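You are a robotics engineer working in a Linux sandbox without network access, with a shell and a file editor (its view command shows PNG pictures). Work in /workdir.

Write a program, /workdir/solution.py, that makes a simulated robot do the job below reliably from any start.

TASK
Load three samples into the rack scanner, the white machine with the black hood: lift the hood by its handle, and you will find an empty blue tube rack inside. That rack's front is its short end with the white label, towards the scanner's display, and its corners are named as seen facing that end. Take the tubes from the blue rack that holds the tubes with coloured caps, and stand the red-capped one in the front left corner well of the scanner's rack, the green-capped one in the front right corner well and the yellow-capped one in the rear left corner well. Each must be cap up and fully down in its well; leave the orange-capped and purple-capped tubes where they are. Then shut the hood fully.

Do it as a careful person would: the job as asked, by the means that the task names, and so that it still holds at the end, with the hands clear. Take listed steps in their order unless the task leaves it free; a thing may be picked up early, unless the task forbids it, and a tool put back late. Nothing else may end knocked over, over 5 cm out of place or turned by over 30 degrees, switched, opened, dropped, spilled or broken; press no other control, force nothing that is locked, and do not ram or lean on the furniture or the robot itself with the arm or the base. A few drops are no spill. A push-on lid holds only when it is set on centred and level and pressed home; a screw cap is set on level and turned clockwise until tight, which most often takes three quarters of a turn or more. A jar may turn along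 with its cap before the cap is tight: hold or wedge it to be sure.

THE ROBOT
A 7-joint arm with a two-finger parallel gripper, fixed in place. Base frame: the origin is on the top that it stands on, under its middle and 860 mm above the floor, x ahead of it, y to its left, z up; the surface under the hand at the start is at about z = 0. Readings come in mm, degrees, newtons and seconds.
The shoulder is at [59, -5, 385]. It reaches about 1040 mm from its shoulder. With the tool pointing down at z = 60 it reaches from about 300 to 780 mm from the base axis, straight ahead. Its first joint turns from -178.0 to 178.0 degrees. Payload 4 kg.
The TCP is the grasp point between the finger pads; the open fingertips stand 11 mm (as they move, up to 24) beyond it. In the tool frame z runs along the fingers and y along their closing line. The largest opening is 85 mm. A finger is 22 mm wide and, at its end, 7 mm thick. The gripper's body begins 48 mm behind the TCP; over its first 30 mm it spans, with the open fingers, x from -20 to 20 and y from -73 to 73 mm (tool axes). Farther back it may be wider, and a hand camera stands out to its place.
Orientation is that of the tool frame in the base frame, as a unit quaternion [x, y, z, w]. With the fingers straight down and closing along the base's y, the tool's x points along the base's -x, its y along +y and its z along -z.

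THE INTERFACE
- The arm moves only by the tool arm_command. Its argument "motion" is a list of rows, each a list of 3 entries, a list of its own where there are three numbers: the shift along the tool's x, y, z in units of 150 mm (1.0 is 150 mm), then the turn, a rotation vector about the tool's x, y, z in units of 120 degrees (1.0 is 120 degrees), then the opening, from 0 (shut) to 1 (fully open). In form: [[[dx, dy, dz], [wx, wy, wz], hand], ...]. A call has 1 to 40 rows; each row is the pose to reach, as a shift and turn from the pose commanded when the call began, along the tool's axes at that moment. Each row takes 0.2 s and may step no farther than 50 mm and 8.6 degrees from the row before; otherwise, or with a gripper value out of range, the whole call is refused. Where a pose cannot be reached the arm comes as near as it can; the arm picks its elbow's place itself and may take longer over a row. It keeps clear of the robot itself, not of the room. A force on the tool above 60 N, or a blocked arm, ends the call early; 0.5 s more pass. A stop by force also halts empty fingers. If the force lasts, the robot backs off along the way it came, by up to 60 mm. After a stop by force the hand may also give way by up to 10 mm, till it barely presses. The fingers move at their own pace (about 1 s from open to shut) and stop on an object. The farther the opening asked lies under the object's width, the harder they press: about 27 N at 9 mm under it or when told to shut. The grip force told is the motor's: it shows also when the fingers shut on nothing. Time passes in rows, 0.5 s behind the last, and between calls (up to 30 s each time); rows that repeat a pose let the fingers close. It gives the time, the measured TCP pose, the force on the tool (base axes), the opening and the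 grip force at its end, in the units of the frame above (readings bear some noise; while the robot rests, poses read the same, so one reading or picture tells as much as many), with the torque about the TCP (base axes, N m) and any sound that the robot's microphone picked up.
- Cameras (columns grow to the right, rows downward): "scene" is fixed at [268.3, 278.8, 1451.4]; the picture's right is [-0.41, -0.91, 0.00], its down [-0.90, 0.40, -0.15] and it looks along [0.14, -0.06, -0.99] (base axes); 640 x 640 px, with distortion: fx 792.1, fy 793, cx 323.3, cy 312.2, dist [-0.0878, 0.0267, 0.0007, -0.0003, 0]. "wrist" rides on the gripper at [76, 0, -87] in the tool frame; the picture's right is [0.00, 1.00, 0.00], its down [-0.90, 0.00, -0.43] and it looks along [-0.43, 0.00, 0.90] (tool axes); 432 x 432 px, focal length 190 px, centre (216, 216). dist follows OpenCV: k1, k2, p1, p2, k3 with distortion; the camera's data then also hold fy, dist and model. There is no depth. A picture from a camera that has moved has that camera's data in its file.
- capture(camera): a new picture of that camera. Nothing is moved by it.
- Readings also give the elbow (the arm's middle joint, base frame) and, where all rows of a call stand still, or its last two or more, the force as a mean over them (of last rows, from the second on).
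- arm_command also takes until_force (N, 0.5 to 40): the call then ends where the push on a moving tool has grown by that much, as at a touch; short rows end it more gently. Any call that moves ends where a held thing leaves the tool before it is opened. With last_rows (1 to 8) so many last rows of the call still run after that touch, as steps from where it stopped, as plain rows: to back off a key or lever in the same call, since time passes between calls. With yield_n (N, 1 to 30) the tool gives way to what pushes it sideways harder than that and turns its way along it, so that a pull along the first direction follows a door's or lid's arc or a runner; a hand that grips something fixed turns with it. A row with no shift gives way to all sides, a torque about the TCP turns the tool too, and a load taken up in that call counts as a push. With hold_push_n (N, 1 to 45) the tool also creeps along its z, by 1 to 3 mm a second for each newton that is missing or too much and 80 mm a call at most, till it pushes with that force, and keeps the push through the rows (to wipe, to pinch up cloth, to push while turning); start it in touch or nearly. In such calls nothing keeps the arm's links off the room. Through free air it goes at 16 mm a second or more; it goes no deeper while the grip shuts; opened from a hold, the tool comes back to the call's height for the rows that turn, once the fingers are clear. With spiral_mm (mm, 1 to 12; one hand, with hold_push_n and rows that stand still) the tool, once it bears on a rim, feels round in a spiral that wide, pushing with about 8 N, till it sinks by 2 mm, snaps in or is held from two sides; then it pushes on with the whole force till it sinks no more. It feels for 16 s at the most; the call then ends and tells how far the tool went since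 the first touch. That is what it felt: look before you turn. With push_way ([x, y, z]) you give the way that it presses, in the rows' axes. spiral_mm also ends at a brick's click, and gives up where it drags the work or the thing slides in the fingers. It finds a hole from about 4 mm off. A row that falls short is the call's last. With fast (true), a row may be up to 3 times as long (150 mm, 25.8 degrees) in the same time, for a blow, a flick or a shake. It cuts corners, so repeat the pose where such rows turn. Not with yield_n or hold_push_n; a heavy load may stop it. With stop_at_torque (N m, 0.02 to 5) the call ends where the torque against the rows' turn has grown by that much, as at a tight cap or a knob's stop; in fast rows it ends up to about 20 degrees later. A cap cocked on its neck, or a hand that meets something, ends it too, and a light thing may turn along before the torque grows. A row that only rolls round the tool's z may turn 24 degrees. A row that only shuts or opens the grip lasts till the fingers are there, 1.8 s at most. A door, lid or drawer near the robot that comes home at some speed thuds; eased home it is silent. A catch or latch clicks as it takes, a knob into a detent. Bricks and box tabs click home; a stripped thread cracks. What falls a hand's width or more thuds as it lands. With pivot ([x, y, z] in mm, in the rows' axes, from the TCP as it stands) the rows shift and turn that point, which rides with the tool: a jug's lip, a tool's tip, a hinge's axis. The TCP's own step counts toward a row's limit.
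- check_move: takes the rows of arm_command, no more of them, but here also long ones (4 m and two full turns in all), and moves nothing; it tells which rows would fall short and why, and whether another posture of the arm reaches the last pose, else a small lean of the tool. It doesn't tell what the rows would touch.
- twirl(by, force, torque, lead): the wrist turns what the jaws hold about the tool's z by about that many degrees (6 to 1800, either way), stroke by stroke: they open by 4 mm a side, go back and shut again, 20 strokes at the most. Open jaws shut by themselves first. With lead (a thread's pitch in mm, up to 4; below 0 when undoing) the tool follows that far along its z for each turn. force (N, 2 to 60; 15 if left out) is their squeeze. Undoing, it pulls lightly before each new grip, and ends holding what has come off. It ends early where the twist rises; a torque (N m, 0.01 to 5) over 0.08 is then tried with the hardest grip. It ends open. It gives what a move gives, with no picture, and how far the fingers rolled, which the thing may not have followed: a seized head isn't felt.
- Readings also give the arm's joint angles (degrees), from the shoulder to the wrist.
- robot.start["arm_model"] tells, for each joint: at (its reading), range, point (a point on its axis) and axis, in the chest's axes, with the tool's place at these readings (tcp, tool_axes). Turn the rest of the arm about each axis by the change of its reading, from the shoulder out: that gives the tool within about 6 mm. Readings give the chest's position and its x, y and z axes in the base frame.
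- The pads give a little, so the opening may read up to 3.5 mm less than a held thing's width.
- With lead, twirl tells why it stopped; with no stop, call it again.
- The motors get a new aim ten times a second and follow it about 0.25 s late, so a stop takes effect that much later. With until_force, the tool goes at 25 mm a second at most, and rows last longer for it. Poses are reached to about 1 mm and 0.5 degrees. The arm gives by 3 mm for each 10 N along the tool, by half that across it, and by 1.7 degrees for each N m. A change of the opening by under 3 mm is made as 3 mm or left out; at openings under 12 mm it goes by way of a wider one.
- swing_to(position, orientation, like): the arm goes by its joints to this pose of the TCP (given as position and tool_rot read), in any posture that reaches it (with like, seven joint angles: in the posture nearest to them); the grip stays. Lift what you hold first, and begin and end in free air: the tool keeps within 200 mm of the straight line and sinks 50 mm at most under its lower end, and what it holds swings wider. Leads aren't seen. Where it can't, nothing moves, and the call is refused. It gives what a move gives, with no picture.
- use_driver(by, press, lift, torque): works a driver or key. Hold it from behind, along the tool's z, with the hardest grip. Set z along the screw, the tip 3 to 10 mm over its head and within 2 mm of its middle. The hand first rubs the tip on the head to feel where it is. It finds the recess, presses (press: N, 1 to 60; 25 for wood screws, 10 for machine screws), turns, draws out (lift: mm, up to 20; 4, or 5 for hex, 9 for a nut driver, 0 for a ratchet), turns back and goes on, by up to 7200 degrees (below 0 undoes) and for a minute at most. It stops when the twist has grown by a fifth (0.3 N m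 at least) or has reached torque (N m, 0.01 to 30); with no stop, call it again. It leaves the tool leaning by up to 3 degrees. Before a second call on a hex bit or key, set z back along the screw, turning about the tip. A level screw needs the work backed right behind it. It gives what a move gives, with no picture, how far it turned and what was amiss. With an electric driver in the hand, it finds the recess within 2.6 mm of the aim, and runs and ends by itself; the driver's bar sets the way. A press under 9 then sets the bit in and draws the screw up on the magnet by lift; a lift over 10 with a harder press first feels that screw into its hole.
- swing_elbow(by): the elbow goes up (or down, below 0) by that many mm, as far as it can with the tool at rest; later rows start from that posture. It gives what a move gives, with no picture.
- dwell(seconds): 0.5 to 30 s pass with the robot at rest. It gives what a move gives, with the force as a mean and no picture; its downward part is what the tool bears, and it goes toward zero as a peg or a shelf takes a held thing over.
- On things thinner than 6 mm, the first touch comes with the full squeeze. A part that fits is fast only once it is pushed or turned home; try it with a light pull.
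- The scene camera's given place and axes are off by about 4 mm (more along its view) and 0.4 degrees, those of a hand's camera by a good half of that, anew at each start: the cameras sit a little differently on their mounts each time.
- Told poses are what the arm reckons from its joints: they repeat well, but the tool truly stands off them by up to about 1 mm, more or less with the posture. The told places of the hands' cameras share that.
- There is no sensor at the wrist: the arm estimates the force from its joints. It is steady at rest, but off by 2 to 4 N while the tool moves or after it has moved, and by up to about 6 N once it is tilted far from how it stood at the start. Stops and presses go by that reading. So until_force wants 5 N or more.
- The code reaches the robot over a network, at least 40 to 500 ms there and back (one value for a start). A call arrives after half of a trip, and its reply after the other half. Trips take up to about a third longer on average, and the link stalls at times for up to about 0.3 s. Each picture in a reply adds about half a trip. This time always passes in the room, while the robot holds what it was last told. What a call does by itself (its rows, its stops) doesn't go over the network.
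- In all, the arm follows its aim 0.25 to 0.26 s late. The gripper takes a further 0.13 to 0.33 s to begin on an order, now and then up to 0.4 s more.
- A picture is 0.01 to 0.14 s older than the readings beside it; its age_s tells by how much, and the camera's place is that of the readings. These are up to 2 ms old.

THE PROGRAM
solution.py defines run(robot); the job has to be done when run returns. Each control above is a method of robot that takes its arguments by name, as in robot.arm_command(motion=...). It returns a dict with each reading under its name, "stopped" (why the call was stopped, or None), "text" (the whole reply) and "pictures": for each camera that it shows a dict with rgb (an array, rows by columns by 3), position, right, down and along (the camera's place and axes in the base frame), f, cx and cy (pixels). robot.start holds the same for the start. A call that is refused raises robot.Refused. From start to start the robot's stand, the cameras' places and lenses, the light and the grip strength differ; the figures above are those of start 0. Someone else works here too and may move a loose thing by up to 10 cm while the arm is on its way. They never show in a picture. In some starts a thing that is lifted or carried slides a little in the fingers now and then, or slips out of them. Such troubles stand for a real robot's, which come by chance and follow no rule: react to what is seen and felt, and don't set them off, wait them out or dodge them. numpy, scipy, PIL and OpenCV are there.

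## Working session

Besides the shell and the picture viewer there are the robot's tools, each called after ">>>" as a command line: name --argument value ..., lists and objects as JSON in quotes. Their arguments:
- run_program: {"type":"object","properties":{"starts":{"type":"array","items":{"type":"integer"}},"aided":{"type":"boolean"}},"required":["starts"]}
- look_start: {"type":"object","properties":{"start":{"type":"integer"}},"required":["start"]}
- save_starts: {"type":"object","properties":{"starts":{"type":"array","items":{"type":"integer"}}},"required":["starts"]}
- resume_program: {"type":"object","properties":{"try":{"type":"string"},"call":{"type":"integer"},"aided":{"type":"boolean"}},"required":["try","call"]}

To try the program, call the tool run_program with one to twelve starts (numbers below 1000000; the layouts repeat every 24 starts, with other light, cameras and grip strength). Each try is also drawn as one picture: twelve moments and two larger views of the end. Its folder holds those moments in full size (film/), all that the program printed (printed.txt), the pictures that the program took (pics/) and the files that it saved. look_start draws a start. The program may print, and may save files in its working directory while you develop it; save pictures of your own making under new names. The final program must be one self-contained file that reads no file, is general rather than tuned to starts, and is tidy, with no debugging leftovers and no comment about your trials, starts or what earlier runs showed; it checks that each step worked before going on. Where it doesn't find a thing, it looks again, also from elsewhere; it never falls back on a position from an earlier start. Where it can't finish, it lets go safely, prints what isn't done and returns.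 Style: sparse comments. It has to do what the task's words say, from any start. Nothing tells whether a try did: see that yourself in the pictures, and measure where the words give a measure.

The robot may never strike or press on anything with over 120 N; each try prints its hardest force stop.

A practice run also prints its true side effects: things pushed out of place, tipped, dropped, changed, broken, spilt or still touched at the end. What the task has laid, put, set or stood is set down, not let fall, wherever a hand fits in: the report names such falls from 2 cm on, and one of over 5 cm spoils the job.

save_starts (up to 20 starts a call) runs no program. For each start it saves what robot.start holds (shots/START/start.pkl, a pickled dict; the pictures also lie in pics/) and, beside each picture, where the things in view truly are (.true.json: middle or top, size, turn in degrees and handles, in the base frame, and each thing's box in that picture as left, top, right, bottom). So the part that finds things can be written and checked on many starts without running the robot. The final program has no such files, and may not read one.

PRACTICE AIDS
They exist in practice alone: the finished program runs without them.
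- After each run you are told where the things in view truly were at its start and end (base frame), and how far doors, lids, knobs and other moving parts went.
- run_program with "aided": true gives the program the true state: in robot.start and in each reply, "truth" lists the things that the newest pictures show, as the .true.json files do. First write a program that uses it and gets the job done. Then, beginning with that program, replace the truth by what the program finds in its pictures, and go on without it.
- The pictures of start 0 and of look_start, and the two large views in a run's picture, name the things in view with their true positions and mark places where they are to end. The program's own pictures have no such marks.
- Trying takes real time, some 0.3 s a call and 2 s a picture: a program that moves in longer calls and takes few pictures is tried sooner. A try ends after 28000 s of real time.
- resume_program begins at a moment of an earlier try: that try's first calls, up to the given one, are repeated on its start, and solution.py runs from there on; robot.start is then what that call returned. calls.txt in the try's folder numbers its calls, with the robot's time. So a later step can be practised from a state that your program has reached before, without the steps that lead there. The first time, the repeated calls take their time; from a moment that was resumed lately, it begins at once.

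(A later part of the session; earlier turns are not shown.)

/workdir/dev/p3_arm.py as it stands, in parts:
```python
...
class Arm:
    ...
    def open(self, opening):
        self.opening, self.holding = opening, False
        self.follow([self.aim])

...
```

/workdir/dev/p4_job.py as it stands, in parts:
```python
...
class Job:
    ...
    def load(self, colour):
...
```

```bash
                 self.nest[:3], self.source[:3], placed(self.scanner, (-self.side * 150, -40, 0))]
        for spot, rolls in zip(spots, [range(-135, 136, 15), None] + [range(-135, 136, 15)] * 5):
            spot = np.r_[spot[:2], self.floor_under(spot)]
            if rolls is None:
                rolls = [r for r in range(-135, 136, 15) if abs(wrapped(r - roll_of(*self.arm.aim))) > 115]
            try:
                tube = stray_tube(self.views_round(spot, 170, rolls), colour, self.caps.values(), self.floor_under)
                if tube:
                    middle = tube[0] + 15 * tube[1]
                    tube = stray_tube(self.views_round(middle, 90), colour, self.caps.values(), self.floor_under)
            except Failed:
                continue
            note("stray", tube and (DEV.local(tube[0]), tube[1]), DEV.tube(colour))  #D
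            if tube:
                return tube
        return None

    def well_top(self, colour):
        return placed(self.nest, ORDER[colour]) + CAP_TOP * UP

    def check_nest(self):
        view = self.view_nest()
        pose, (share,) = fit([view], Rack, self.nest, 0.1)
        note("nest again", DEV.pose(pose), share)  #D
        if share > Rack.enough:
            self.nest = pose
        before, self.loaded = self.loaded, {c for c in ORDER if cap_is_at(view, c, self.well_top(c))}
        for colour in before - self.loaded:
            self.astray[colour] = self.caps.pop(colour)
        self.caps.update({c: self.well_top(c) for c in self.loaded})

    # -- the hood

    def at_handle(self, angle, back=0):
        hinge_axis = axes(self.scanner)[:, 0]
        rotation = turn(hinge_axis, 0.1 * angle - 10) @ leaning(self.side * hinge_axis, 20)
        bar = placed(self.scanner, HINGE + turn((1, 0, 0), angle) @ (HANDLE - HINGE))
        return bar - (14 + back) * rotation[:, 2], rotation

    def move_hood(self, angles):
        """Leads the hood by its handle through the angles; tells whether it came all the way."""
        arm = self.arm
        arm.opening = 20
        self.travel(*self.at_handle(angles[0], 70))
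        arm.swing(*arm.aim)
        arm.go(*self.at_handle(angles[0], 28))
        arrived = False
        if not arm.feel(self.at_handle(angles[0])[0], 4, 8) and arm.grip():
            arc = [self.at_handle(a) for a in angles]
            try:
                arm.follow(arc)
                arrived = np.linalg.norm(arm.position - arc[-1][0]) < 4
            except Failed:
                if arm.holding:
                    arm.follow(arc[int(np.argmin([np.linalg.norm(p - arm.position) for p, _ in arc]))::-1])
        arm.open(20)
        arm.go(arm.aim[0] - 70 * arm.aim[1][:, 2])
        return arrived

    def check_hood(self):
        """Looks from above whether the hood is shut."""
        self.shut = False
        self.travel(*self.above_handle(self.scanner))
        for roll in (0, -45):
            for view in self.rolled_views([roll]):
                pose = locate(view, Scanner, self.scanner[:3], 40)
                note("hood", pose if pose is None else DEV.pose(pose))  #D
                if pose is not None:
                    self.shut = True
                    return

    def open_hood(self):
        for _ in range(4):
            self.find_scanner()
            if self.move_hood(np.r_[0:HOOD_OPEN:3, [HOOD_OPEN - 1] * 2]):
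                self.shut = False
            else:
                self.check_hood()
            if not self.shut:
                return
        raise Failed("the hood did not open")

    def shut_hood(self):
        for _ in range(3):
            self.move_hood(np.r_[HOOD_OPEN:3:-3, 2.5, 1.5, 0.7, 0, 0, 0])
            self.check_hood()
            if self.shut:
                return
        raise Failed("the hood did not shut")

    # -- the tubes

    def come_down(self, position, rotation, opening, above):
        self.arm.opening = opening
        self.travel(raised(position + above * UP, min(self.arm.aim[0][2], CRUISE)), rotation)
        self.arm.go(position + above * UP)

    def lift(self, colour, widest=11):
        """Grips and draws the tube up; gives the hand's pose at the grip."""
        arm = self.arm
        opening = arm.opening
        self.astray[colour] = arm.position
        if not arm.grip(widest):
            arm.open(opening)
            raise Failed("the fingers did not get hold of it")
        gripped = arm.position, arm.rotation
        clear = arm.aim[0] + 28 * UP
        arm.follow(arm.path([(clear, arm.aim[1])], 7))
        arm.follow(arm.path([(raised(clear, CRUISE), arm.aim[1])], 25))
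        return gripped

    def take_standing(self, colour, top):
        """Gives the tube's foot in the tool's axes."""
        self.caps.pop(colour, None)
        rotations = [leaning(outward(top, roll), LEAN) for roll in range(-140, 141, 10)]
        position, rotation, opening = self.choose([(0, top - 8 * UP - 18 * r[:, 2], r, 22) for r in rotations], 4)
        self.come_down(position, rotation, opening, 28)
        if not cap_is_at(self.arm.look(), colour, top):
            raise Failed("its cap was no longer there")
        if self.arm.feel(position, 4, 8):
            raise Failed("the hand met something on its way down")
        position, rotation = self.lift(colour)
        return (top - TUBE * UP - position) @ rotation * [1, 0, 1]

    def touch_down(self, position):
        """Feels for the surface that the fingertips should meet at the position, and stands just off it."""
        self.arm.feel(position + 6 * UP, 4, 7)
        if self.arm.position[2] < position[2] + 8:
            self.arm.feel(position - 3 * UP, 1)
        surface = self.arm.position[2] - position[2]
        note("touch down", surface)  #D
        if surface > 4.5:
            raise Failed("the hand met something on its way down")
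        self.arm.rise(1 + TIP - fingertips(self.arm.opening))
        return surface

    def free_spot(self, clutter):
        spots = np.array([SHOULDER * FLAT + r * outward(self.nest, a) for r in range(360, 461, 25) for a in range(-45, 46, 3)])
        room = lattice(np.arange(-70, 171, 10), np.arange(-75, 76, 10), [0])
        return min(spots, key=lambda s: clutter(placed(np.r_[s, bearing(s - SHOULDER)], room)).sum() + 0.02 * apart(s, self.nest))

    def lay_out(self, colour, cap, way, clutter, spot):
        """Takes a lying tube from above, as there is room, and lays it on the spot with its cap outward."""
        middle, options = cap + 19 * way, []
        for skew, tilt, shift in itertools.product((0, 20, -20, 40, -40, 90), (0, 12, -12, 24), (0, 6, -6)):
            for flip in (0, 180):
                rotation = leaning(heading(bearing(way) + skew + flip), tilt)
                opening = {0: 22, 20: 30, 40: 42, 90: 56}[abs(skew)]
                position = middle - rotation @ (shift - 0.3 * tilt, 0, fingertips(opening))
                points = hand_shape(opening) @ rotation.T + position
                position[2] += middle[2] - 4 - points[:, 2].min()
                low = points[points[:, 2] < 70]
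                cost = abs(skew) + 2 * abs(tilt) + 3 * abs(shift) + (2 * clutter(low).sum() if middle[2] < 15 else 0)
                cost += 150 * sum(np.linalg.norm(r - rotation) < 0.6 and apart(p, position) < 15 for p, r in self.tried)
                options.append((cost, position + 4 * UP, rotation, opening))
        position, rotation, opening = self.choose(options, 3)
        self.tried.append((position, rotation))
        self.come_down(position, rotation, opening, max(25, 105 - position[2]))
        self.touch_down(position - 4 * UP)
        position, rotation = self.lift(colour, TUBE + 4)
        lies = unit(way * FLAT) if self.arm.gap > 15 else rotation[:, 0] * np.sign(rotation[:, 0] @ way)
        rotation = turn(UP, bearing(-outward(spot)) - bearing(lies)) @ self.arm.aim[1]
        roll = roll_of(spot, rotation)
        self.travel(raised(spot, CRUISE), turn(UP, np.clip(roll, -120, 120) - roll) @ rotation, 22)
        self.arm.go(raised(spot, 60), step=20)
        self.put_down(colour)

    def put_down(self, colour):
        self.arm.feel(self.arm.aim[0] * FLAT, 2)
        self.astray[colour] = self.arm.position
        self.arm.open(self.arm.gap + 14)
        self.arm.go(raised(self.arm.aim[0] + 30 * UP, CRUISE))

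    def take_lying(self, colour, cap, way):
        """Takes the tube by its cap end, with the hand so slanted that it can be turned upright."""
        way = unit(way * FLAT)
        rotation = leaning(-way, STEEP_LEAN - 90)
        position = (cap + 7 * way) * FLAT - rotation @ (11, 0, TIP)
        self.arm.go(raised(self.arm.aim[0], CRUISE))
        self.come_down(position, rotation, 24, 70)
        surface = self.touch_down(position)
        position, rotation = self.lift(colour)
        foot = (cap + (TUBE - 2) * way) * FLAT + (surface + 4.5) * UP
        return (foot - position) @ rotation * [1, 0, 1]

    def insert(self, colour, foot, lean):
        """Feels for the well by light touches, each where it most likely is, and lets go only inside it."""
        arm, rotation = self.arm, leaning(self.way, lean)
        self.travel(self.nest[:3] + (RACK_TOP + 13) * UP - rotation @ foot, rotation, 22)
        mouth = placed(self.nest, ORDER[colour]) + RACK_TOP * UP - rotation @ foot
        if lean == LEAN:
            seen = foot_offset(arm.look(), arm.position + arm.rotation @ foot, self.way)
            mouth -= (seen - np.clip(seen / 2, -0.6, 0.6)) * self.way
        note("insert", colour, "foot", foot, DEV.tube(colour))  #D
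        below_fingers = (rotation @ ((-11, 0, TIP) - foot))[2]
        depth, height = min(WELL_DEPTH + 2, below_fingers - 1), 10
        ticks = np.arange(-3.6, 3.7, 0.2)
        offsets = lattice(ticks, ticks, [0]).reshape(len(ticks), -1, 3)
        likely = (1 + (offsets @ self.way / 1.4) ** 2 + (offsets @ rotation[:, 1]) ** 2) ** -2
        for _ in range(30):
            aim = mouth + offsets.reshape(-1, 3)[blurred(likely, 2.5).argmax()]
            arm.go(aim + height * UP, step=22)
            arm.feel(aim - depth * UP, 2)
            sunk = mouth[2] - arm.position[2]
            note("  poke", (aim - mouth) @ np.c_[self.way, rotation[:, 1]], (arm.position - mouth) @ np.c_[self.way, rotation[:, 1]], "sunk", sunk, "of", depth)  #D
            if sunk > 5:
                if sunk < depth - 4:
                    arm.feel(aim - depth * UP, 2, 8)
                self.astray[colour] = arm.position
                arm.open(20)
                arm.rise(40)
                return
            likely *= 1 - 0.9 * np.exp(-(apart(offsets, arm.position - mouth) / 0.7) ** 4)
            height = 2.5 - sunk
            arm.follow([(aim + height * UP, rotation)])
        raise Failed("it did not go into its well")

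    def fetch(self, colour):
        """One step towards having the tube in its well; tells whether there is hope of another."""
        if colour not in self.astray:
            caps = self.find_source()
            if colour not in caps:
                self.astray[colour] = self.source[:3]
                return True
            self.insert(colour, self.take_standing(colour, caps[colour]), LEAN)
        else:
            tube = self.find_stray(colour)
            if tube is None:
                return False
            cap, way = tube
            if way[2] > -0.9:
                clutter = self.clutter_map()
                spot = self.free_spot(clutter)
                if apart(cap, spot) > 60 or way @ outward(cap) > -0.85:
                    self.lay_out(colour, cap, way, clutter, spot)
                    return True
                self.insert(colour, self.take_lying(colour, cap, way), STEEP_LEAN)
            elif np.linalg.norm(cap + UP - self.well_top(colour)) > 4:
                self.insert(colour, self.take_standing(colour, cap + UP), LEAN)
        self.check_nest()
        return True

    def free_hand(self, colour):
        arm = self.arm
        try:
            arm.go(raised(arm.aim[0] + 20 * UP, CRUISE), step=20)
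            if arm.holding:
                spot = self.free_spot(self.clutter_map())
                self.travel(raised(spot, CRUISE), arm.aim[1], 22)
                arm.go(raised(spot, 80), step=20)
                self.put_down(colour)
        except Slipped:
            self.astray[colour] = arm.position

    def load(self, colour):
        for _ in range(12):
            try:
                if colour in self.loaded or not self.fetch(colour):
                    return
            except Failed as trouble:
                print(f"{colour} tube: {trouble}")
                note("TROUBLE", trouble, DEV.local(self.arm.position))  #D
                if isinstance(trouble, Slipped):
                    self.astray[colour] = self.arm.position
                    self.arm.open(20)
                self.free_hand(colour)

    def work(self):
        self.open_hood()
        self.find_nest()
        self.scene()
        for colour in ORDER:
            self.load(colour)
        self.shut_hood()


def run(robot):
    job = Job(robot)
    try:
        job.work()
    except (Failed, robot.Refused) as trouble:
        print(f"Stopped: {trouble}")
    for colour in ORDER:
        if colour not in job.loaded:
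            print(f"Not done: the {colour}-capped tube is not in its well.")
    if not job.shut:
        print("Not done: the hood is not shut.")
E
python - <<'E'
s=open('p4_job.py').read()
s=s.replace("""        self.scenes = []
        self.scanner = self.nest = self.source = None
""","""        self.scenes, self.tried = [], []
        self.scanner = self.nest = self.source = None
        self.side = self.way = None  # the scanner's far side, and the way the hand leans over its rack
""")
open('p4_job.py','w').write(s)
E
cat > devtail.py <<'E'


# ---- dev only
import pickle, traceback, time
np.set_printoptions(precision=1, suppress=True, linewidth=250, legacy="1.25") if np.__version__ >= "2" else np.set_printoptions(precision=1, suppress=True, linewidth=250)


class DEV:
    S, truth, log, clock, out = None, [], [], 0, None

    @staticmethod
    def local(p):
        return np.round(p if DEV.S is None else within(DEV.S, p), 1)

    @staticmethod
    def pose(p):
        return DEV.local(p[:3]), round(float(wrapped(p[3] - (0 if DEV.S is None else DEV.S[3]))), 1)

    @staticmethod
    def tube(c):
        t = [t for t in DEV.truth if t["name"] == c + " capped tube"]
        return ("true", DEV.local(t[0]["centre"]), t[0]["yaw"], t[0]["tilt"]) if t else ""


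def note(*a):
    print("%6.1f" % DEV.clock, *[round(float(x), 2) if isinstance(x, (float, np.floating)) else x for x in a], file=DEV.out, flush=True)


class Spy:
    def __init__(self, robot):
        self.robot, self.start, self.Refused, self.n = robot, robot.start, robot.Refused, 0

    def __getattr__(self, name):
        def call(**kw):
            try:
                r = getattr(self.robot, name)(**kw)
            except self.Refused as e:
                note("REFUSED", name, e)
                raise
            self.n += 1
            DEV.clock = r.get("clock", DEV.clock)
            if name == "capture":
                DEV.truth = r.get("truth", [])
                DEV.log.append(("%d" % len(DEV.log), r))
                note("    .pic", len(DEV.log) - 1, kw["camera"])
            elif name == "check_move":
                if "every row" not in r["text"]:
                    note("    .check", r["text"][:200])
            else:
                note("    .%s" % name[:3], self.n, len(kw.get("motion", "")), DEV.local(r["position"]), "F", r["contact_force"], "g", r["finger_gap"], [round(v) for v in r["joint angles"]], (r["stopped"] or "")[:150].replace("the force on the tool changed by as much as was asked; the commanded pose now lies on the row's line, as far along as the tool got", "TOUCH"), r.get("heard", ""))
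            return r
        return call


plain_run = run


def run(robot):
    DEV.out = open("out.txt", "w")
    hood = [t for t in robot.start.get("truth", []) if t["name"] == "scanner hood"]
    if hood:
        DEV.S = np.array([*hood[0]["pivot"][:2], 0, bearing(hood[0]["axis"])])
    find = Job.find_scanner

    def found(self):
        find(self)
        DEV.job = self
        if DEV.S is None:
            DEV.S = self.scanner.copy()
    Job.find_scanner = found
    hooks(robot)
    try:
        plain_run(Spy(robot))
    except Exception:
        note(traceback.format_exc())
        raise
    finally:
        job = getattr(DEV, "job", None)
        state = job and dict(S=DEV.S, mount=job.arm.mount, scanner=job.scanner, nest=job.nest, source=job.source)
        pickle.dump(DEV.log, open("log.pkl", "wb"))
        pickle.dump(state, open("state.pkl", "wb"))


def hooks(robot):
    pass
E
cat > build.sh <<'E'
#!/bin/bash
# build.sh final | dev [extra hook file]
cd /workdir/dev
if [ "$1" = final ]; then cat p[0-9]_*.py | grep -v '#D$' > ../solution.py
else cat p[0-9]_*.py devtail.py $2 > ../solution.py; fi
python -m py_compile ../solution.py && wc -l ../solution.py
E
chmod +x build.sh; ./build.sh dev; python -m pyflakes ../solution.py 2>&1 | head
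sed -i "1s/.*/import glob as _g\nexec(''.join(open(f).read() for f in sorted(_g.glob('p[0-9]_*.py'))+['devtail.py']))/" tv.py
cat > t6.py <<'E'
from tv import *
import glob,sys
for i in map(int,sys.argv[1:]):
    s=pickle.load(open(f'../shots/{i}/start.pkl','rb'))
    S=truepose(json.load(open(f'../shots/{i}/pics/000_scene.true.json'))['things']+json.load(open(f'../shots/{i}/pics/000_wrist.true.json'))['things'])
    o=[i]
    t0=time.time()
    for v in (View(s['pictures']['scene']),View(s['pictures']['wrist'],np.zeros(6))):
      for m,per in ((Scanner,360),(Rack,180)):
        p=locate(v,m,v.sight_line(v.centre,0.),650)
        o.append('--' if p is None else '%s %.0f'%(within(S,p[:3])[:2].round(),wrapped(p[3]-S[3],per)))
    print(*o,round(time.time()-t0),sep=' | ',flush=True)
E
(OMP_NUM_THREADS=1 python t6.py $(seq 0 23) $(seq 100 119) > t6.out 2>&1 &) ; sleep 45; cat t6.out
```

```text
1113 ../solution.py
python3.13: No module named pyflakes
0 | [3. 6.] 0 | -- | [-5. -0.] 0 | [-428.  -90.] 0 | 20
1 | [1. 3.] 0 | [-427.  -88.] 0 | -- | [-430.  -92.] -0 | 21
```

>>> run_program --starts '[3,4]' --aided true

```text
start 3: the program ran to its end; ended at 115 s after 46 calls; force stops 0; side effects: vial red is still touched; vial red/cap is still touched; picture: runs/010_start3/film.png
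truly, at the start (base frame, mm): scanner hood middle [581.0, 338.0, 113.0], turned to -0.0 degrees (shut 0.0, open 100.0); red capped tube middle [390.0, -35.0, 21.0], turned -135.0 degrees; yellow capped tube middle [365.0, -60.0, 21.0], turned -135.0 degrees; green capped tube middle [346.0, -79.0, 21.0], turned -135.0 degrees; tube reader middle [417.0, 205.0, 31.0], turned -135.0 degrees
truly, at the end (base frame, mm): scanner hood middle [677.0, 242.0, 162.0], turned to 100.0 degrees (shut 0.0, open 100.0); red capped tube middle [438.0, 54.0, 273.0], turned -95.0 degrees; empty rack well a1 top [567.0, 397.0, 76.0], turned -135.0 degrees; empty rack well a12 top [637.0, 327.0, 76.0], turned -135.0 degrees; green capped tube middle [346.0, -79.0, 21.0], turned -135.0 degrees; empty rack well h1 top [522.0, 352.0, 76.0], turned -135.0 degrees; tube cap middle [438.0, 54.0, 294.0], turned -95.0 degrees; tube cap middle [422.0, -66.0, 42.0], turned -135.0 degrees; tube cap middle [365.0, -60.0, 42.0], turned -135.0 degrees; window sponge middle [488.0, -7.0, 16.0]; orange capped tube middle [422.0, -66.0, 21.0], turned -135.0 degrees; tube cap middle [346.0, -79.0, 42.0], turned -135.0 degrees; tube reader middle [417.0, 205.0, 31.0], turned -135.0 degrees; tube reader plug middle [649.0, -27.0, 72.0], turned -135.0 degrees; tube reader cord middle [562.0, 73.0, 7.0]; order rack middle [403.0, -92.0, 13.0], turned -135.0 degrees
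truly, parts that move: scanner hood turns from 0 (shut) to 100 (open) degrees: -0 at the start, -0 to 100 on the way, 100 at the end; scan key slides from 0 (shut) to 2 (open) mm: -0 at the start, -0 to -0 on the way, -0 at the end; clear key slides from 0 (shut) to 2 (open) mm: -0 at the start, -0 to -0 on the way, -0 at the end
Stopped: row 1 steps farther than a row can; nothing moved
Not done: the red-capped tube is not in its well.
Not done: the green-capped tube is not in its well.
Not done: the yellow-capped tube is not in its well.
Not done: the hood is not shut.

start 4: the program ran to its end; ended at 70 s after 26 calls; force stops 0; side effects: rack scanner was pushed out of place; scanner hood is still touched; picture: runs/010_start4/film.png
truly, at the start (base frame, mm): scanner hood middle [122.0, 750.0, 113.0], turned to -0.0 degrees (shut 0.0, open 100.0); empty rack well h1 top [71.0, 718.0, 76.0], turned -90.0 degrees; tube cap middle [251.0, 351.0, 42.0], turned -90.0 degrees; tube cap middle [251.0, 315.0, 42.0], turned -90.0 degrees; tube cap middle [251.0, 288.0, 42.0], turned -90.0 degrees; tube reader middle [100.0, 540.0, 31.0], turned -90.0 degrees
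truly, at the end (base frame, mm): scanner hood middle [188.0, 747.0, 117.0], turned to 3.0 degrees (shut 0.0, open 100.0); rack scanner middle [185.0, 747.0, 43.0], turned -89.0 degrees; tube reader middle [100.0, 540.0, 31.0], turned -90.0 degrees; rack scanner cord middle [363.0, 744.0, 9.0]; tube reader cord middle [296.0, 549.0, 7.0]; rack scanner plug middle [428.0, 730.0, 72.0], turned -90.0 degrees; window sponge middle [300.0, 440.0, 16.0]; tube reader plug middle [428.0, 540.0, 72.0], turned -90.0 degrees
truly, parts that move: scanner hood turns from 0 (shut) to 100 (open) degrees: -0 at the start, -0 to 100 on the way, 3 at the end; scan key slides from 0 (shut) to 2 (open) mm: -0 at the start, -0 to -0 on the way, -0 at the end; clear key slides from 0 (shut) to 2 (open) mm: -0 at the start, -0 to -0 on the way, -0 at the end
Stopped: no rack was found in the scanner
Not done: the red-capped tube is not in its well.
Not done: the green-capped tube is not in its well.
Not done: the yellow-capped tube is not in its well.
Not done: the hood is not shut.
```

```bash
cd /workdir; wc -l dev/p*.py; cut -c1-230 runs/010_start4/out.txt; tail -n 28 runs/010_start3/out.txt | cut -c1-230; cat dev/t6.out
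```

```text
   77 dev/p0_head.py
  239 dev/p1_vision.py
   95 dev/p2_tubes.py
  136 dev/p3_arm.py
  481 dev/p4_job.py
 1028 total
   0.0     .pic 0 scene
   0.0 sighting Scanner False (array([-3.5,  2.4,  1.1]), 0.2)
  19.6     .swi 2 0 [-40.5 171.1 245.4] F [1.4, 1.5, -0.2] g 85.1 [112, 59, 55, 58, 128, -68, -154]  
  19.6     .pic 1 wrist
  19.6     .check would fall short: row 3, 4, 5, 6, 7, 8, 9, 10 (row 3: joint 4 at its end (1 is at the shoulder); short by 1.0 mm and 6.0 degrees; another posture of the arm reaches the last pose)
  24.0     .arm 6 16 [-40.6 171.4 245.1] F [0.5, 0.5, -0.2] g 85.1 [108, 56, 40, 58, 142, -63, -70]  
  24.0     .pic 2 wrist
  24.0 scanner (array([-0.3, -0.2,  0. ]), -0.0)
  29.7     .arm 8 22 [-38.9 181.3 229.3] F [0.3, 2.4, -0.4] g 20.0 [87, 77, 27, 2, 139, -103, -14]  
  30.8     .arm 9 17 [-39.7 181.5 228.5] F [0.8, 2.3, -0.1] g 20.0 [87, 78, 27, 1, 138, -103, -13]  
  45.7     .swi 10 0 [-29.3 207.5 187.7] F [0.2, 0.0, -0.1] g 20.0 [79, 67, -54, 61, -108, -65, 137]  
  47.1     .arm 11 4 [-15.  200.8 148.8] F [1.0, 0.3, 0.5] g 20.0 [80, 71, -53, 58, -106, -63, 137]  
  49.6     .arm 12 9 [ -4.8 195.9 122.8] F [0.0, 0.6, 0.2] g 20.0 [80, 74, -52, 56, -105, -61, 138]  
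  51.0     .arm 13 1 [ -4.7 194.9 123.1] F [1.5, 1.4, 0.0] g 8.1 [80, 74, -52, 56, -105, -61, 139]  
  59.0     .arm 14 36 [ -5.3 -62.2 279.9] F [-2.0, 5.5, 0.3] g 8.1 [58, 79, -106, 36, -82, -88, 176]  
  60.8     .arm 15 1 [ -5.2 -62.7 279.8] F [-1.2, 0.8, 0.5] g 20.0 [58, 79, -106, 36, -82, -88, 176]  
  61.6     .arm 16 4 [ -5.2 -62.7 279.6] F [-1.1, 0.7, 0.5] g 20.0 [58, 79, -106, 36, -82, -88, 176]  
  64.9     .arm 17 13 [ -3.3 123.1 140.2] F [-2.5, 0.3, 0.1] g 20.0 [69, 90, -99, 48, -77, -84, 150]  
  64.9     .pic 3 wrist
  64.9     .check would fall short: row 2, 3, 4 (row 2: joint 7 at its end (1 is at the shoulder); short by 1.0 mm and 24.0 degrees; another posture of the arm reaches the last pose)
  64.9     .check would fall short: row 1, 2, 3, 4, 5, 6, 7, 8 (row 1: joint 7 at its end (1 is at the shoulder); short by 0.0 mm and 8.0 degrees; another posture of the arm reaches the last pose)
  66.8     .arm 21 21 [ -8.5 126.2 138.6] F [-3.3, 1.1, 0.9] g 19.6 [66, 88, -96, 48, -86, -80, 175]  
  67.7     .arm 22 21 [ -8.5 126.1 138.7] F [-3.3, 1.1, 1.0] g 19.6 [66, 88, -96, 48, -86, -80, 175]  
  68.5     .arm 23 3 [ -8.5 126.1 138.7] F [-3.2, 1.1, 1.1] g 19.6 [66, 88, -96, 48, -86, -80, 175]  
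  68.5     .pic 4 wrist
  69.5     .arm 25 5 [ -3.8 127.3 134.2] F [-4.7, -3.0, 2.2] g 19.2 [67, 90, -98, 47, -83, -81, 175]  
  69.5     .pic 5 wrist
  69.4 nest (array([ 0. , 89.8, 74. ]), 0.2) mount [-1.   1.   1.   0.   0.1 -0.1]
  69.4     .pic 7 scene
  69.4 sighting Rack False (array([-418.3,  -88.6,   -7.5]), -0.4)
  69.4 chose [-336.4 -106.7  110. ] roll 36.94 cost 61.23 crowd 0 20
  81.3     .arm 29 26 [-156.8  451.4  398.4] F [2.2, -0.4, -0.2] g 19.9 [20, 27, -64, 94, 16, 51, 10]  
  83.6     .arm 30 8 [-148.9  498.2  229.1] F [2.1, 1.4, -0.9] g 19.9 [42, 38, -40, 107, 32, 23, -13]  
  92.9     .swi 31 0 [-336.1 -106.6  165. ] F [1.7, 0.4, 1.7] g 19.9 [-38, 80, -90, 96, 74, 102, 154]  
  94.3     .arm 32 4 [-336.  -106.5  110. ] F [1.8, 0.7, -0.2] g 19.9 [-37, 85, -86, 96, 79, 98, 153]  
  94.3     .pic 8 wrist
  94.3 source True (array([-430. ,  -90.6,   -0.4]), 0.2)
  94.3 {'purple': array([-31.5,   4.5]), 'green': array([-31.5,  49.5]), 'yellow': array([-4.5, 49.5]), 'red': array([31.5, 49.5]), 'orange': array([31.5,  4.5])}
  94.3 chose [-394.   -41.8   53. ] roll 39.49 cost 47.59 crowd 1.26 22
  97.0     .arm 35 5 [-394.6  -41.7  110.3] F [0.6, 1.7, 1.4] g 22.8 [-42, 84, -87, 114, 77, 96, 142]  
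  98.3     .arm 36 3 [-394.2  -41.6   80.8] F [1.5, 0.5, 0.8] g 22.8 [-41, 87, -83, 114, 81, 94, 142]  
  98.3     .pic 9 wrist
  98.3 cap check red red [-0.9  0.9 -1. ]
 100.8     .arm 38 8 [-394.   -41.7   52.6] F [0.9, -0.3, 1.2] g 22.8 [-41, 90, -81, 114, 84, 93, 142]  
 102.3     .arm 39 1 [-394.   -41.7   52.6] F [0.9, -0.2, 1.2] g 8.0 [-41, 90, -81, 114, 84, 93, 142]  
 103.7     .arm 40 4 [-394.4  -41.9   81.1] F [1.4, 0.0, 0.8] g 8.0 [-41, 87, -84, 114, 81, 95, 142]  
 105.2     .arm 41 4 [-394.4  -41.7  165.6] F [0.8, 1.0, 0.7] g 8.0 [-42, 79, -92, 113, 70, 100, 144]  
 108.8     .arm 42 40 [-299.3   -8.1  339.7] F [0.4, -1.4, 0.8] g 8.0 [-24, 66, -107, 96, 62, 118, 176]  
 108.8     .pic 10 wrist
 108.8 foot edge 5.2 53.01
 108.8 insert red foot [-8.7 -0.  50.5] ('true', array([-303.3,  -10.6,  308. ]), -95.0, 0)
 110.0     .arm 44 5 [-298.7   -8.8  338.6] F [0.6, -0.9, 0.8] g 8.0 [-24, 66, -107, 96, 62, 117, 176]  
 114.5     .arm 45 19 [-298.8   -9.7  304.3] F [1.5, 0.3, 1.7] g 8.0 [-24, 67, -102, 100, 64, 112, 175]  
 114.5   poke [0. 0.] [-230.6  273.7] sunk -154.29 of 24.18
 114.5 REFUSED arm_command row 1 steps farther than a row can; nothing moved
0 | [3. 6.] 0 | -- | [-5. -0.] 0 | [-428.  -90.] 0 | 20
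1 | [1. 3.] 0 | [-427.  -88.] 0 | -- | [-430.  -92.] -0 | 21
2 | [-1. -5.] -0 | [-432.  -93.] -0 | [-24.  -8.] -0 | -- | 20
3 | [13. -3.] -0 | [-418.  -89.] -0 | -- | -- | 21
4 | [-3.  2.] 0 | [-426.  -87.] 0 | [-13.   2.] -0 | -- | 21
5 | [  5. -15.] 0 | [-423. -103.] -0 | -- | -- | 24
6 | [ 4. -2.] 0 | [-421.  -87.] 0 | -- | -- | 22
7 | [-2.  2.] -0 | [-431.  -87.] -0 | -- | -- | 23
8 | [2. 1.] 0 | [-427.  -90.] 0 | -- | -- | 21
9 | [-8.  5.] 0 | [-428.  -87.] 0 | [-13.  -2.] 0 | [-430.  -90.] -0 | 22
10 | [-8.  7.] 0 | [-442.  -85.] 0 | -- | -- | 21
11 | [ 1. 10.] -0 | [-425.  -79.] -0 | [-20.   1.] -0 | -- | 22
12 | [-4. -3.] -0 | [-429.  -91.] -0 | -- | -- | 21
13 | [ 5. -1.] 0 | [-424.  -91.] 0 | -- | -- | 20
14 | [-5. 13.] 0 | [-435.  -79.] 0 | -- | -- | 22
15 | [-8.  3.] 0 | -- | -- | -- | 20
16 | [-8.  3.] 0 | [-430.  -89.] 0 | -- | -- | 21
17 | [-3.  1.] -0 | [-432.  -88.] -0 | -- | [-431.  -90.] -0 | 20
18 | [-8. -9.] -0 | [-437.  -97.] -1 | -- | -- | 23
```

```bash
cd /workdir; ls runs/010_start4; sed -n 5,20p runs/010_start4/calls.txt | cut -c1-400; grep -h -i "short" runs/*/out.txt runs/*/printed.txt | grep -v check | cut -c1-400 | head -5; grep -h "^swing\|^roll\|^at\|^arc\|^back\|^ins\|^down\|REF" runs/007_start4/out.txt | cut -c1-200 | head -24; python - <<'E'
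import pickle
s=pickle.load(open('/workdir/shots/4/start.pkl','rb')); print(s['arm_model']); print(s['text'][:1500])
E
```

```text
calls.txt
film
film.png
log.pkl
out.txt
pics
printed.txt
solution.py
state.pkl
5 20.2 s check_move
6 24.0 s arm_command
7 24.1 s capture
8 29.7 s arm_command
9 30.8 s arm_command
10 45.7 s swing_to
11 47.1 s arm_command
12 49.6 s arm_command
13 51.0 s arm_command
14 59.0 s arm_command
15 60.8 s arm_command
16 61.6 s arm_command
17 64.9 s arm_command
18 65.0 s capture
19 65.2 s check_move
20 65.3 s check_move
roll t 6.7 p [ 40.3 713.7 245.5] e [ 0.3 -0.1  0.3] F [0.7, 0.0, 0.5] gap 85.1 0.0 q [92, 52, 0, 55, 0, 57, -2]  
roll t 10.3 p [ 39.9 713.6 244.8] e [-0.1 -0.2 -0.4] F [1.5, 0.8, -0.9] gap 85.1 0.0 q [99, 53, 18, 56, -17, 58, -83]  
roll t 16.1 p [ 40.  714.  245.1] e [ 0.   0.2 -0.1] F [-0.6, 1.0, 0.5] gap 85.1 0.0 q [83, 55, -22, 54, 21, 59, 77]  
at t 22.7 p [ 14.  745.5 123. ] e [0.3 0.3 0. ] F [0.6, 0.2, 2.4] gap 20.0 0.0 q [102, 64, 8, 58, 8, 41, -13]  
arc t 31.8 p [270.3 745.2 280.2] e [ 0.3 -0.   0.1] F [-0.7, 2.7, -1.8] gap 8.1 44.8 q [70, 59, -5, 37, -1, 65, 18]  
back t 34.4 p [269.8 727.6 327.3] e [-0.1 -0.5  0.2] F [0.6, 0.9, -0.7] gap 20.0 0.2 q [70, 54, -6, 38, -1, 69, 18]  
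roll t 38.0 p [ 90.4 721.  204.9] e [ 0.4 -0.5 -0.4] F [0.2, 0.1, -1.3] gap 20.0 0.1 q [86, 56, -2, 55, 1, 54, 2]  
roll t 41.6 p [ 89.7 721.5 205.2] e [-0.3 -0.  -0.1] F [1.1, 1.3, -0.5] gap 20.0 0.1 q [95, 57, 18, 56, -20, 55, -77]  
roll t 47.4 p [ 89.8 721.9 205.4] e [-0.2  0.4  0.1] F [0.2, 1.3, -0.1] gap 20.0 0.2 q [79, 58, -20, 55, 20, 55, 82]  
swing t 64.2 p [355.9 287.8 110. ] e [-0.4  0.3  0. ] F [0.5, 1.8, -0.6] gap 20.0 0.1 q [35, 44, 1, 108, -24, 37, 136]  
down t 69.1 p [255.1 348.4  53.5] e [ 0.1 -0.3  0.1] F [0.8, 0.6, 0.9] gap 24.1 0.1 q [46, 50, -5, 114, -31, 21, 130]  
swing t 82.7 p [ 95.2 695.1 185.4] e [0.2 0.1 0.4] F [1.1, -0.3, -0.3] gap 8.5 44.8 q [90, 55, 0, 63, 8, 49, -29]  
ins t 97.1 p [ 68.4 777.2 127.8] e [-0.2  0.3  2.4] F [0.6, -0.2, 3.2] gap 8.5 44.9 q [92, 73, 0, 33, 7, 61, -30]  
swing t 110.9 p [356.5 287.4 110.1] e [ 0.2 -0.1  0.1] F [0.6, 1.2, -0.9] gap 20.0 0.0 q [34, 44, 1, 108, -24, 37, 137]  
down t 115.4 p [255.1 285.4  53.3] e [ 0.1 -0.3 -0.1] F [0.1, 1.1, 0.0] gap 24.1 0.0 q [36, 49, -9, 123, -32, 15, 139]  
swing t 129.6 p [ 95.  694.9 184.7] e [ 0.  -0.1 -0.3] F [0.8, -0.5, -0.4] gap 8.5 44.5 q [90, 55, 0, 63, 8, 49, -29]  
ins t 138.3 p [ 68.2 713.8 150.7] e [0. 0. 0.] F [-0.5, 0.2, 1.1] gap 8.5 44.4 q [92, 60, 0, 58, 8, 49, -32] stopped in row 5: the force on the tool changed by as much as was asked; the commanded pose
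swing t 151.5 p [356.2 287.8 109.9] e [-0.1  0.3 -0.1] F [-0.4, 1.2, -0.2] gap 20.0 0.0 q [34, 44, 1, 108, -24, 37, 136]  
down t 156.1 p [254.9 312.6  53.2] e [-0.1 -0.1 -0.2] F [1.1, -0.1, 0.9] gap 24.1 0.2 q [40, 50, -8, 119, -31, 17, 134]  
swing t 169.9 p [ 94.7 695.1 184.6] e [-0.3  0.1 -0.4] F [1.5, -0.8, -0.2] gap 8.5 44.9 q [90, 55, 0, 63, 8, 49, -29]  
ins t 179.2 p [167.7 777.9 150.6] e [0. 0. 0.] F [0.6, 1.4, 1.6] gap 8.5 44.7 q [84, 72, -1, 29, 6, 64, -21] stopped in row 6: the force on the tool changed by as much as was asked; the commanded pose
at t 190.6 p [272.6 744.5 279.2] e [-0.6 -0.7  0.2] F [0.5, 0.7, 1.1] gap 20.0 0.1 q [68, 60, -12, 37, 5, 65, 16]  
arc t 200.4 p [ 14.6 744.9 124.3] e [ 0.9 -0.3  1.3] F [4.0, -3.7, 5.3] gap 8.1 44.3 q [99, 64, 1, 56, 16, 43, -16]  
{'at': [88.12, 8.3, -0.73, 91.91, 0.13, 79.74, 91.07], 'range': [[-175.0, 175.0], [-126.0, 126.0], [-175.0, 175.0], [2.0, 145.0], [-175.0, 175.0], [-117.0, 117.0], [-175.0, 175.0]], 'point': [[60.0, 0.0, -128.3], [65.4, -0.2, 0.0], [72.7, 30.0, 208.2], [67.4, 60.5, 416.4], [65.1, 265.7, 379.5], [66.9, 369.9, 360.7], [66.8, 370.1, 193.2]], 'axis': [[0.0, 0.0, 1.0], [-0.9995, 0.0328, 0.0], [-0.0047, -0.1443, -0.9895], [-0.9998, 0.0201, 0.0018], [-0.0195, -0.984, 0.1773], [-0.9998, 0.0197, -0.0004], [-0.0005, -0.0009, 1.0]], 'slides': [False, False, False, False, False, False, False], 'tcp': [66.9, 370.2, 51.2], 'tool_axes': [[-1.0, 0.001, -0.0005], [0.001, 1.0, 0.0009], [0.0005, 0.0009, -1.0]]}
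clock: 0.0
position: [66.9, 370.1, 435.9]
tool_rot: [0.001, 1.0, 0.0, 0.0]
contact_force: [0.0, 0.0, 0.0]
ft_torque: [0.0, 0.0, 0.0]
finger_gap: 85.1
gripper_force: 0.0
joint angles: [88.1, 8.3, -0.7, 91.9, 0.1, 79.7, 91.1]
elbow: [66.8, 59.9, 801.1]
chest position: [0.1, 0.1, 384.5]
chest axes: [[1.0, -0.0002, 0.0], [0.0002, 1.0, 0.0], [0.0, 0.0, 1.0]]
```

```bash
cd /workdir/dev; cat > ../solution.py <<'E'
def run(robot):
    def show(r): print({k: v for k, v in r.items() if k in ("stopped", "position", "joint angles") or k not in robot.start}, [l for l in r["text"].split("\n") if l.split(":")[0] not in r])
    r = robot.arm_command(motion=[[[0, 0, -0.02 * k], [0, 0, -k / 15], 1] for k in range(1, 20)]); show(r)
    r = robot.arm_command(motion=[[[0, 0, 0], [0, 0, k / 15], 1] for k in range(1, 6)] + [[[0, 0, 0], [0, 0, 1 / 3], 1]] * 2); show(r)
    r = robot.arm_command(motion=[[[0, 0, -0.3 * k], [0, 0, 0], 1] for k in range(1, 14)]); show(r)
    r = robot.arm_command(motion=[[[0, 0, 0.2 * k], [0, 0, 0], 1] for k in (1, 2, 3, 4, 5, 5, 5)]); show(r)
E
```

```text
(no output)
```

>>> run_program --starts '[4]' --aided true

```text
start 4: the program ran to its end; ended at 11 s after 4 calls; force stops 0; side effects: none; picture: runs/011_start4/film.png
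truly, at the start (base frame, mm): scanner hood middle [122.0, 750.0, 113.0], turned to -0.0 degrees (shut 0.0, open 100.0); empty rack well h1 top [71.0, 718.0, 76.0], turned -90.0 degrees; tube cap middle [251.0, 351.0, 42.0], turned -90.0 degrees; tube cap middle [251.0, 315.0, 42.0], turned -90.0 degrees; tube cap middle [251.0, 288.0, 42.0], turned -90.0 degrees; tube reader middle [100.0, 540.0, 31.0], turned -90.0 degrees
truly, at the end (base frame, mm): scanner hood middle [122.0, 750.0, 113.0], turned to -0.0 degrees (shut 0.0, open 100.0); empty rack well h1 top [71.0, 718.0, 76.0], turned -90.0 degrees
truly, parts that move: scanner hood turns from 0 (shut) to 100 (open) degrees: -0 at the start, -0 to -0 on the way, -0 at the end
{'stopped': None, 'position': [66.2, 369.8, 488.3], 'joint angles': [45.2, 52.0, -118.7, 81.9, 51.1, 117.3, 175.4], 'out of reach, approached as far as the arm can': 'row 19 (row 19: joint 6, 7 at its end (1 is at the shoulder); short by 4.0 mm and 9.0 degrees)', "joints allow a turn about the tool's z of": [360.0, 0.0]} []
{'stopped': None, 'position': [65.9, 369.4, 488.8], 'mean force': [0.18, 0.63, -1.16], 'joint angles': [39.2, 42.2, -106.7, 81.7, 42.5, 107.4, 146.6], "joints allow a turn about the tool's z of": [360.0, -40.0]} []
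{'stopped': None, 'position': [65.9, 368.5, 622.8], 'joint angles': [51.0, 20.2, -67.9, 52.2, 21.2, 117.4, 175.6], 'out of reach, approached as far as the arm can': 'row 4 (row 4: joint 6, 7 at its end (1 is at the shoulder); short by 46.0 mm and 1.0 degrees)', "joints allow a turn about the tool's z of": [340.0, 0.0]} []
{'stopped': None, 'position': [66.1, 369.9, 472.8], 'mean force': [0.15, 0.13, -0.02], 'joint angles': [33.3, 26.5, -86.1, 85.0, 26.5, 92.0, 165.2], "joints allow a turn about the tool's z of": [360.0, -40.0]} []
```

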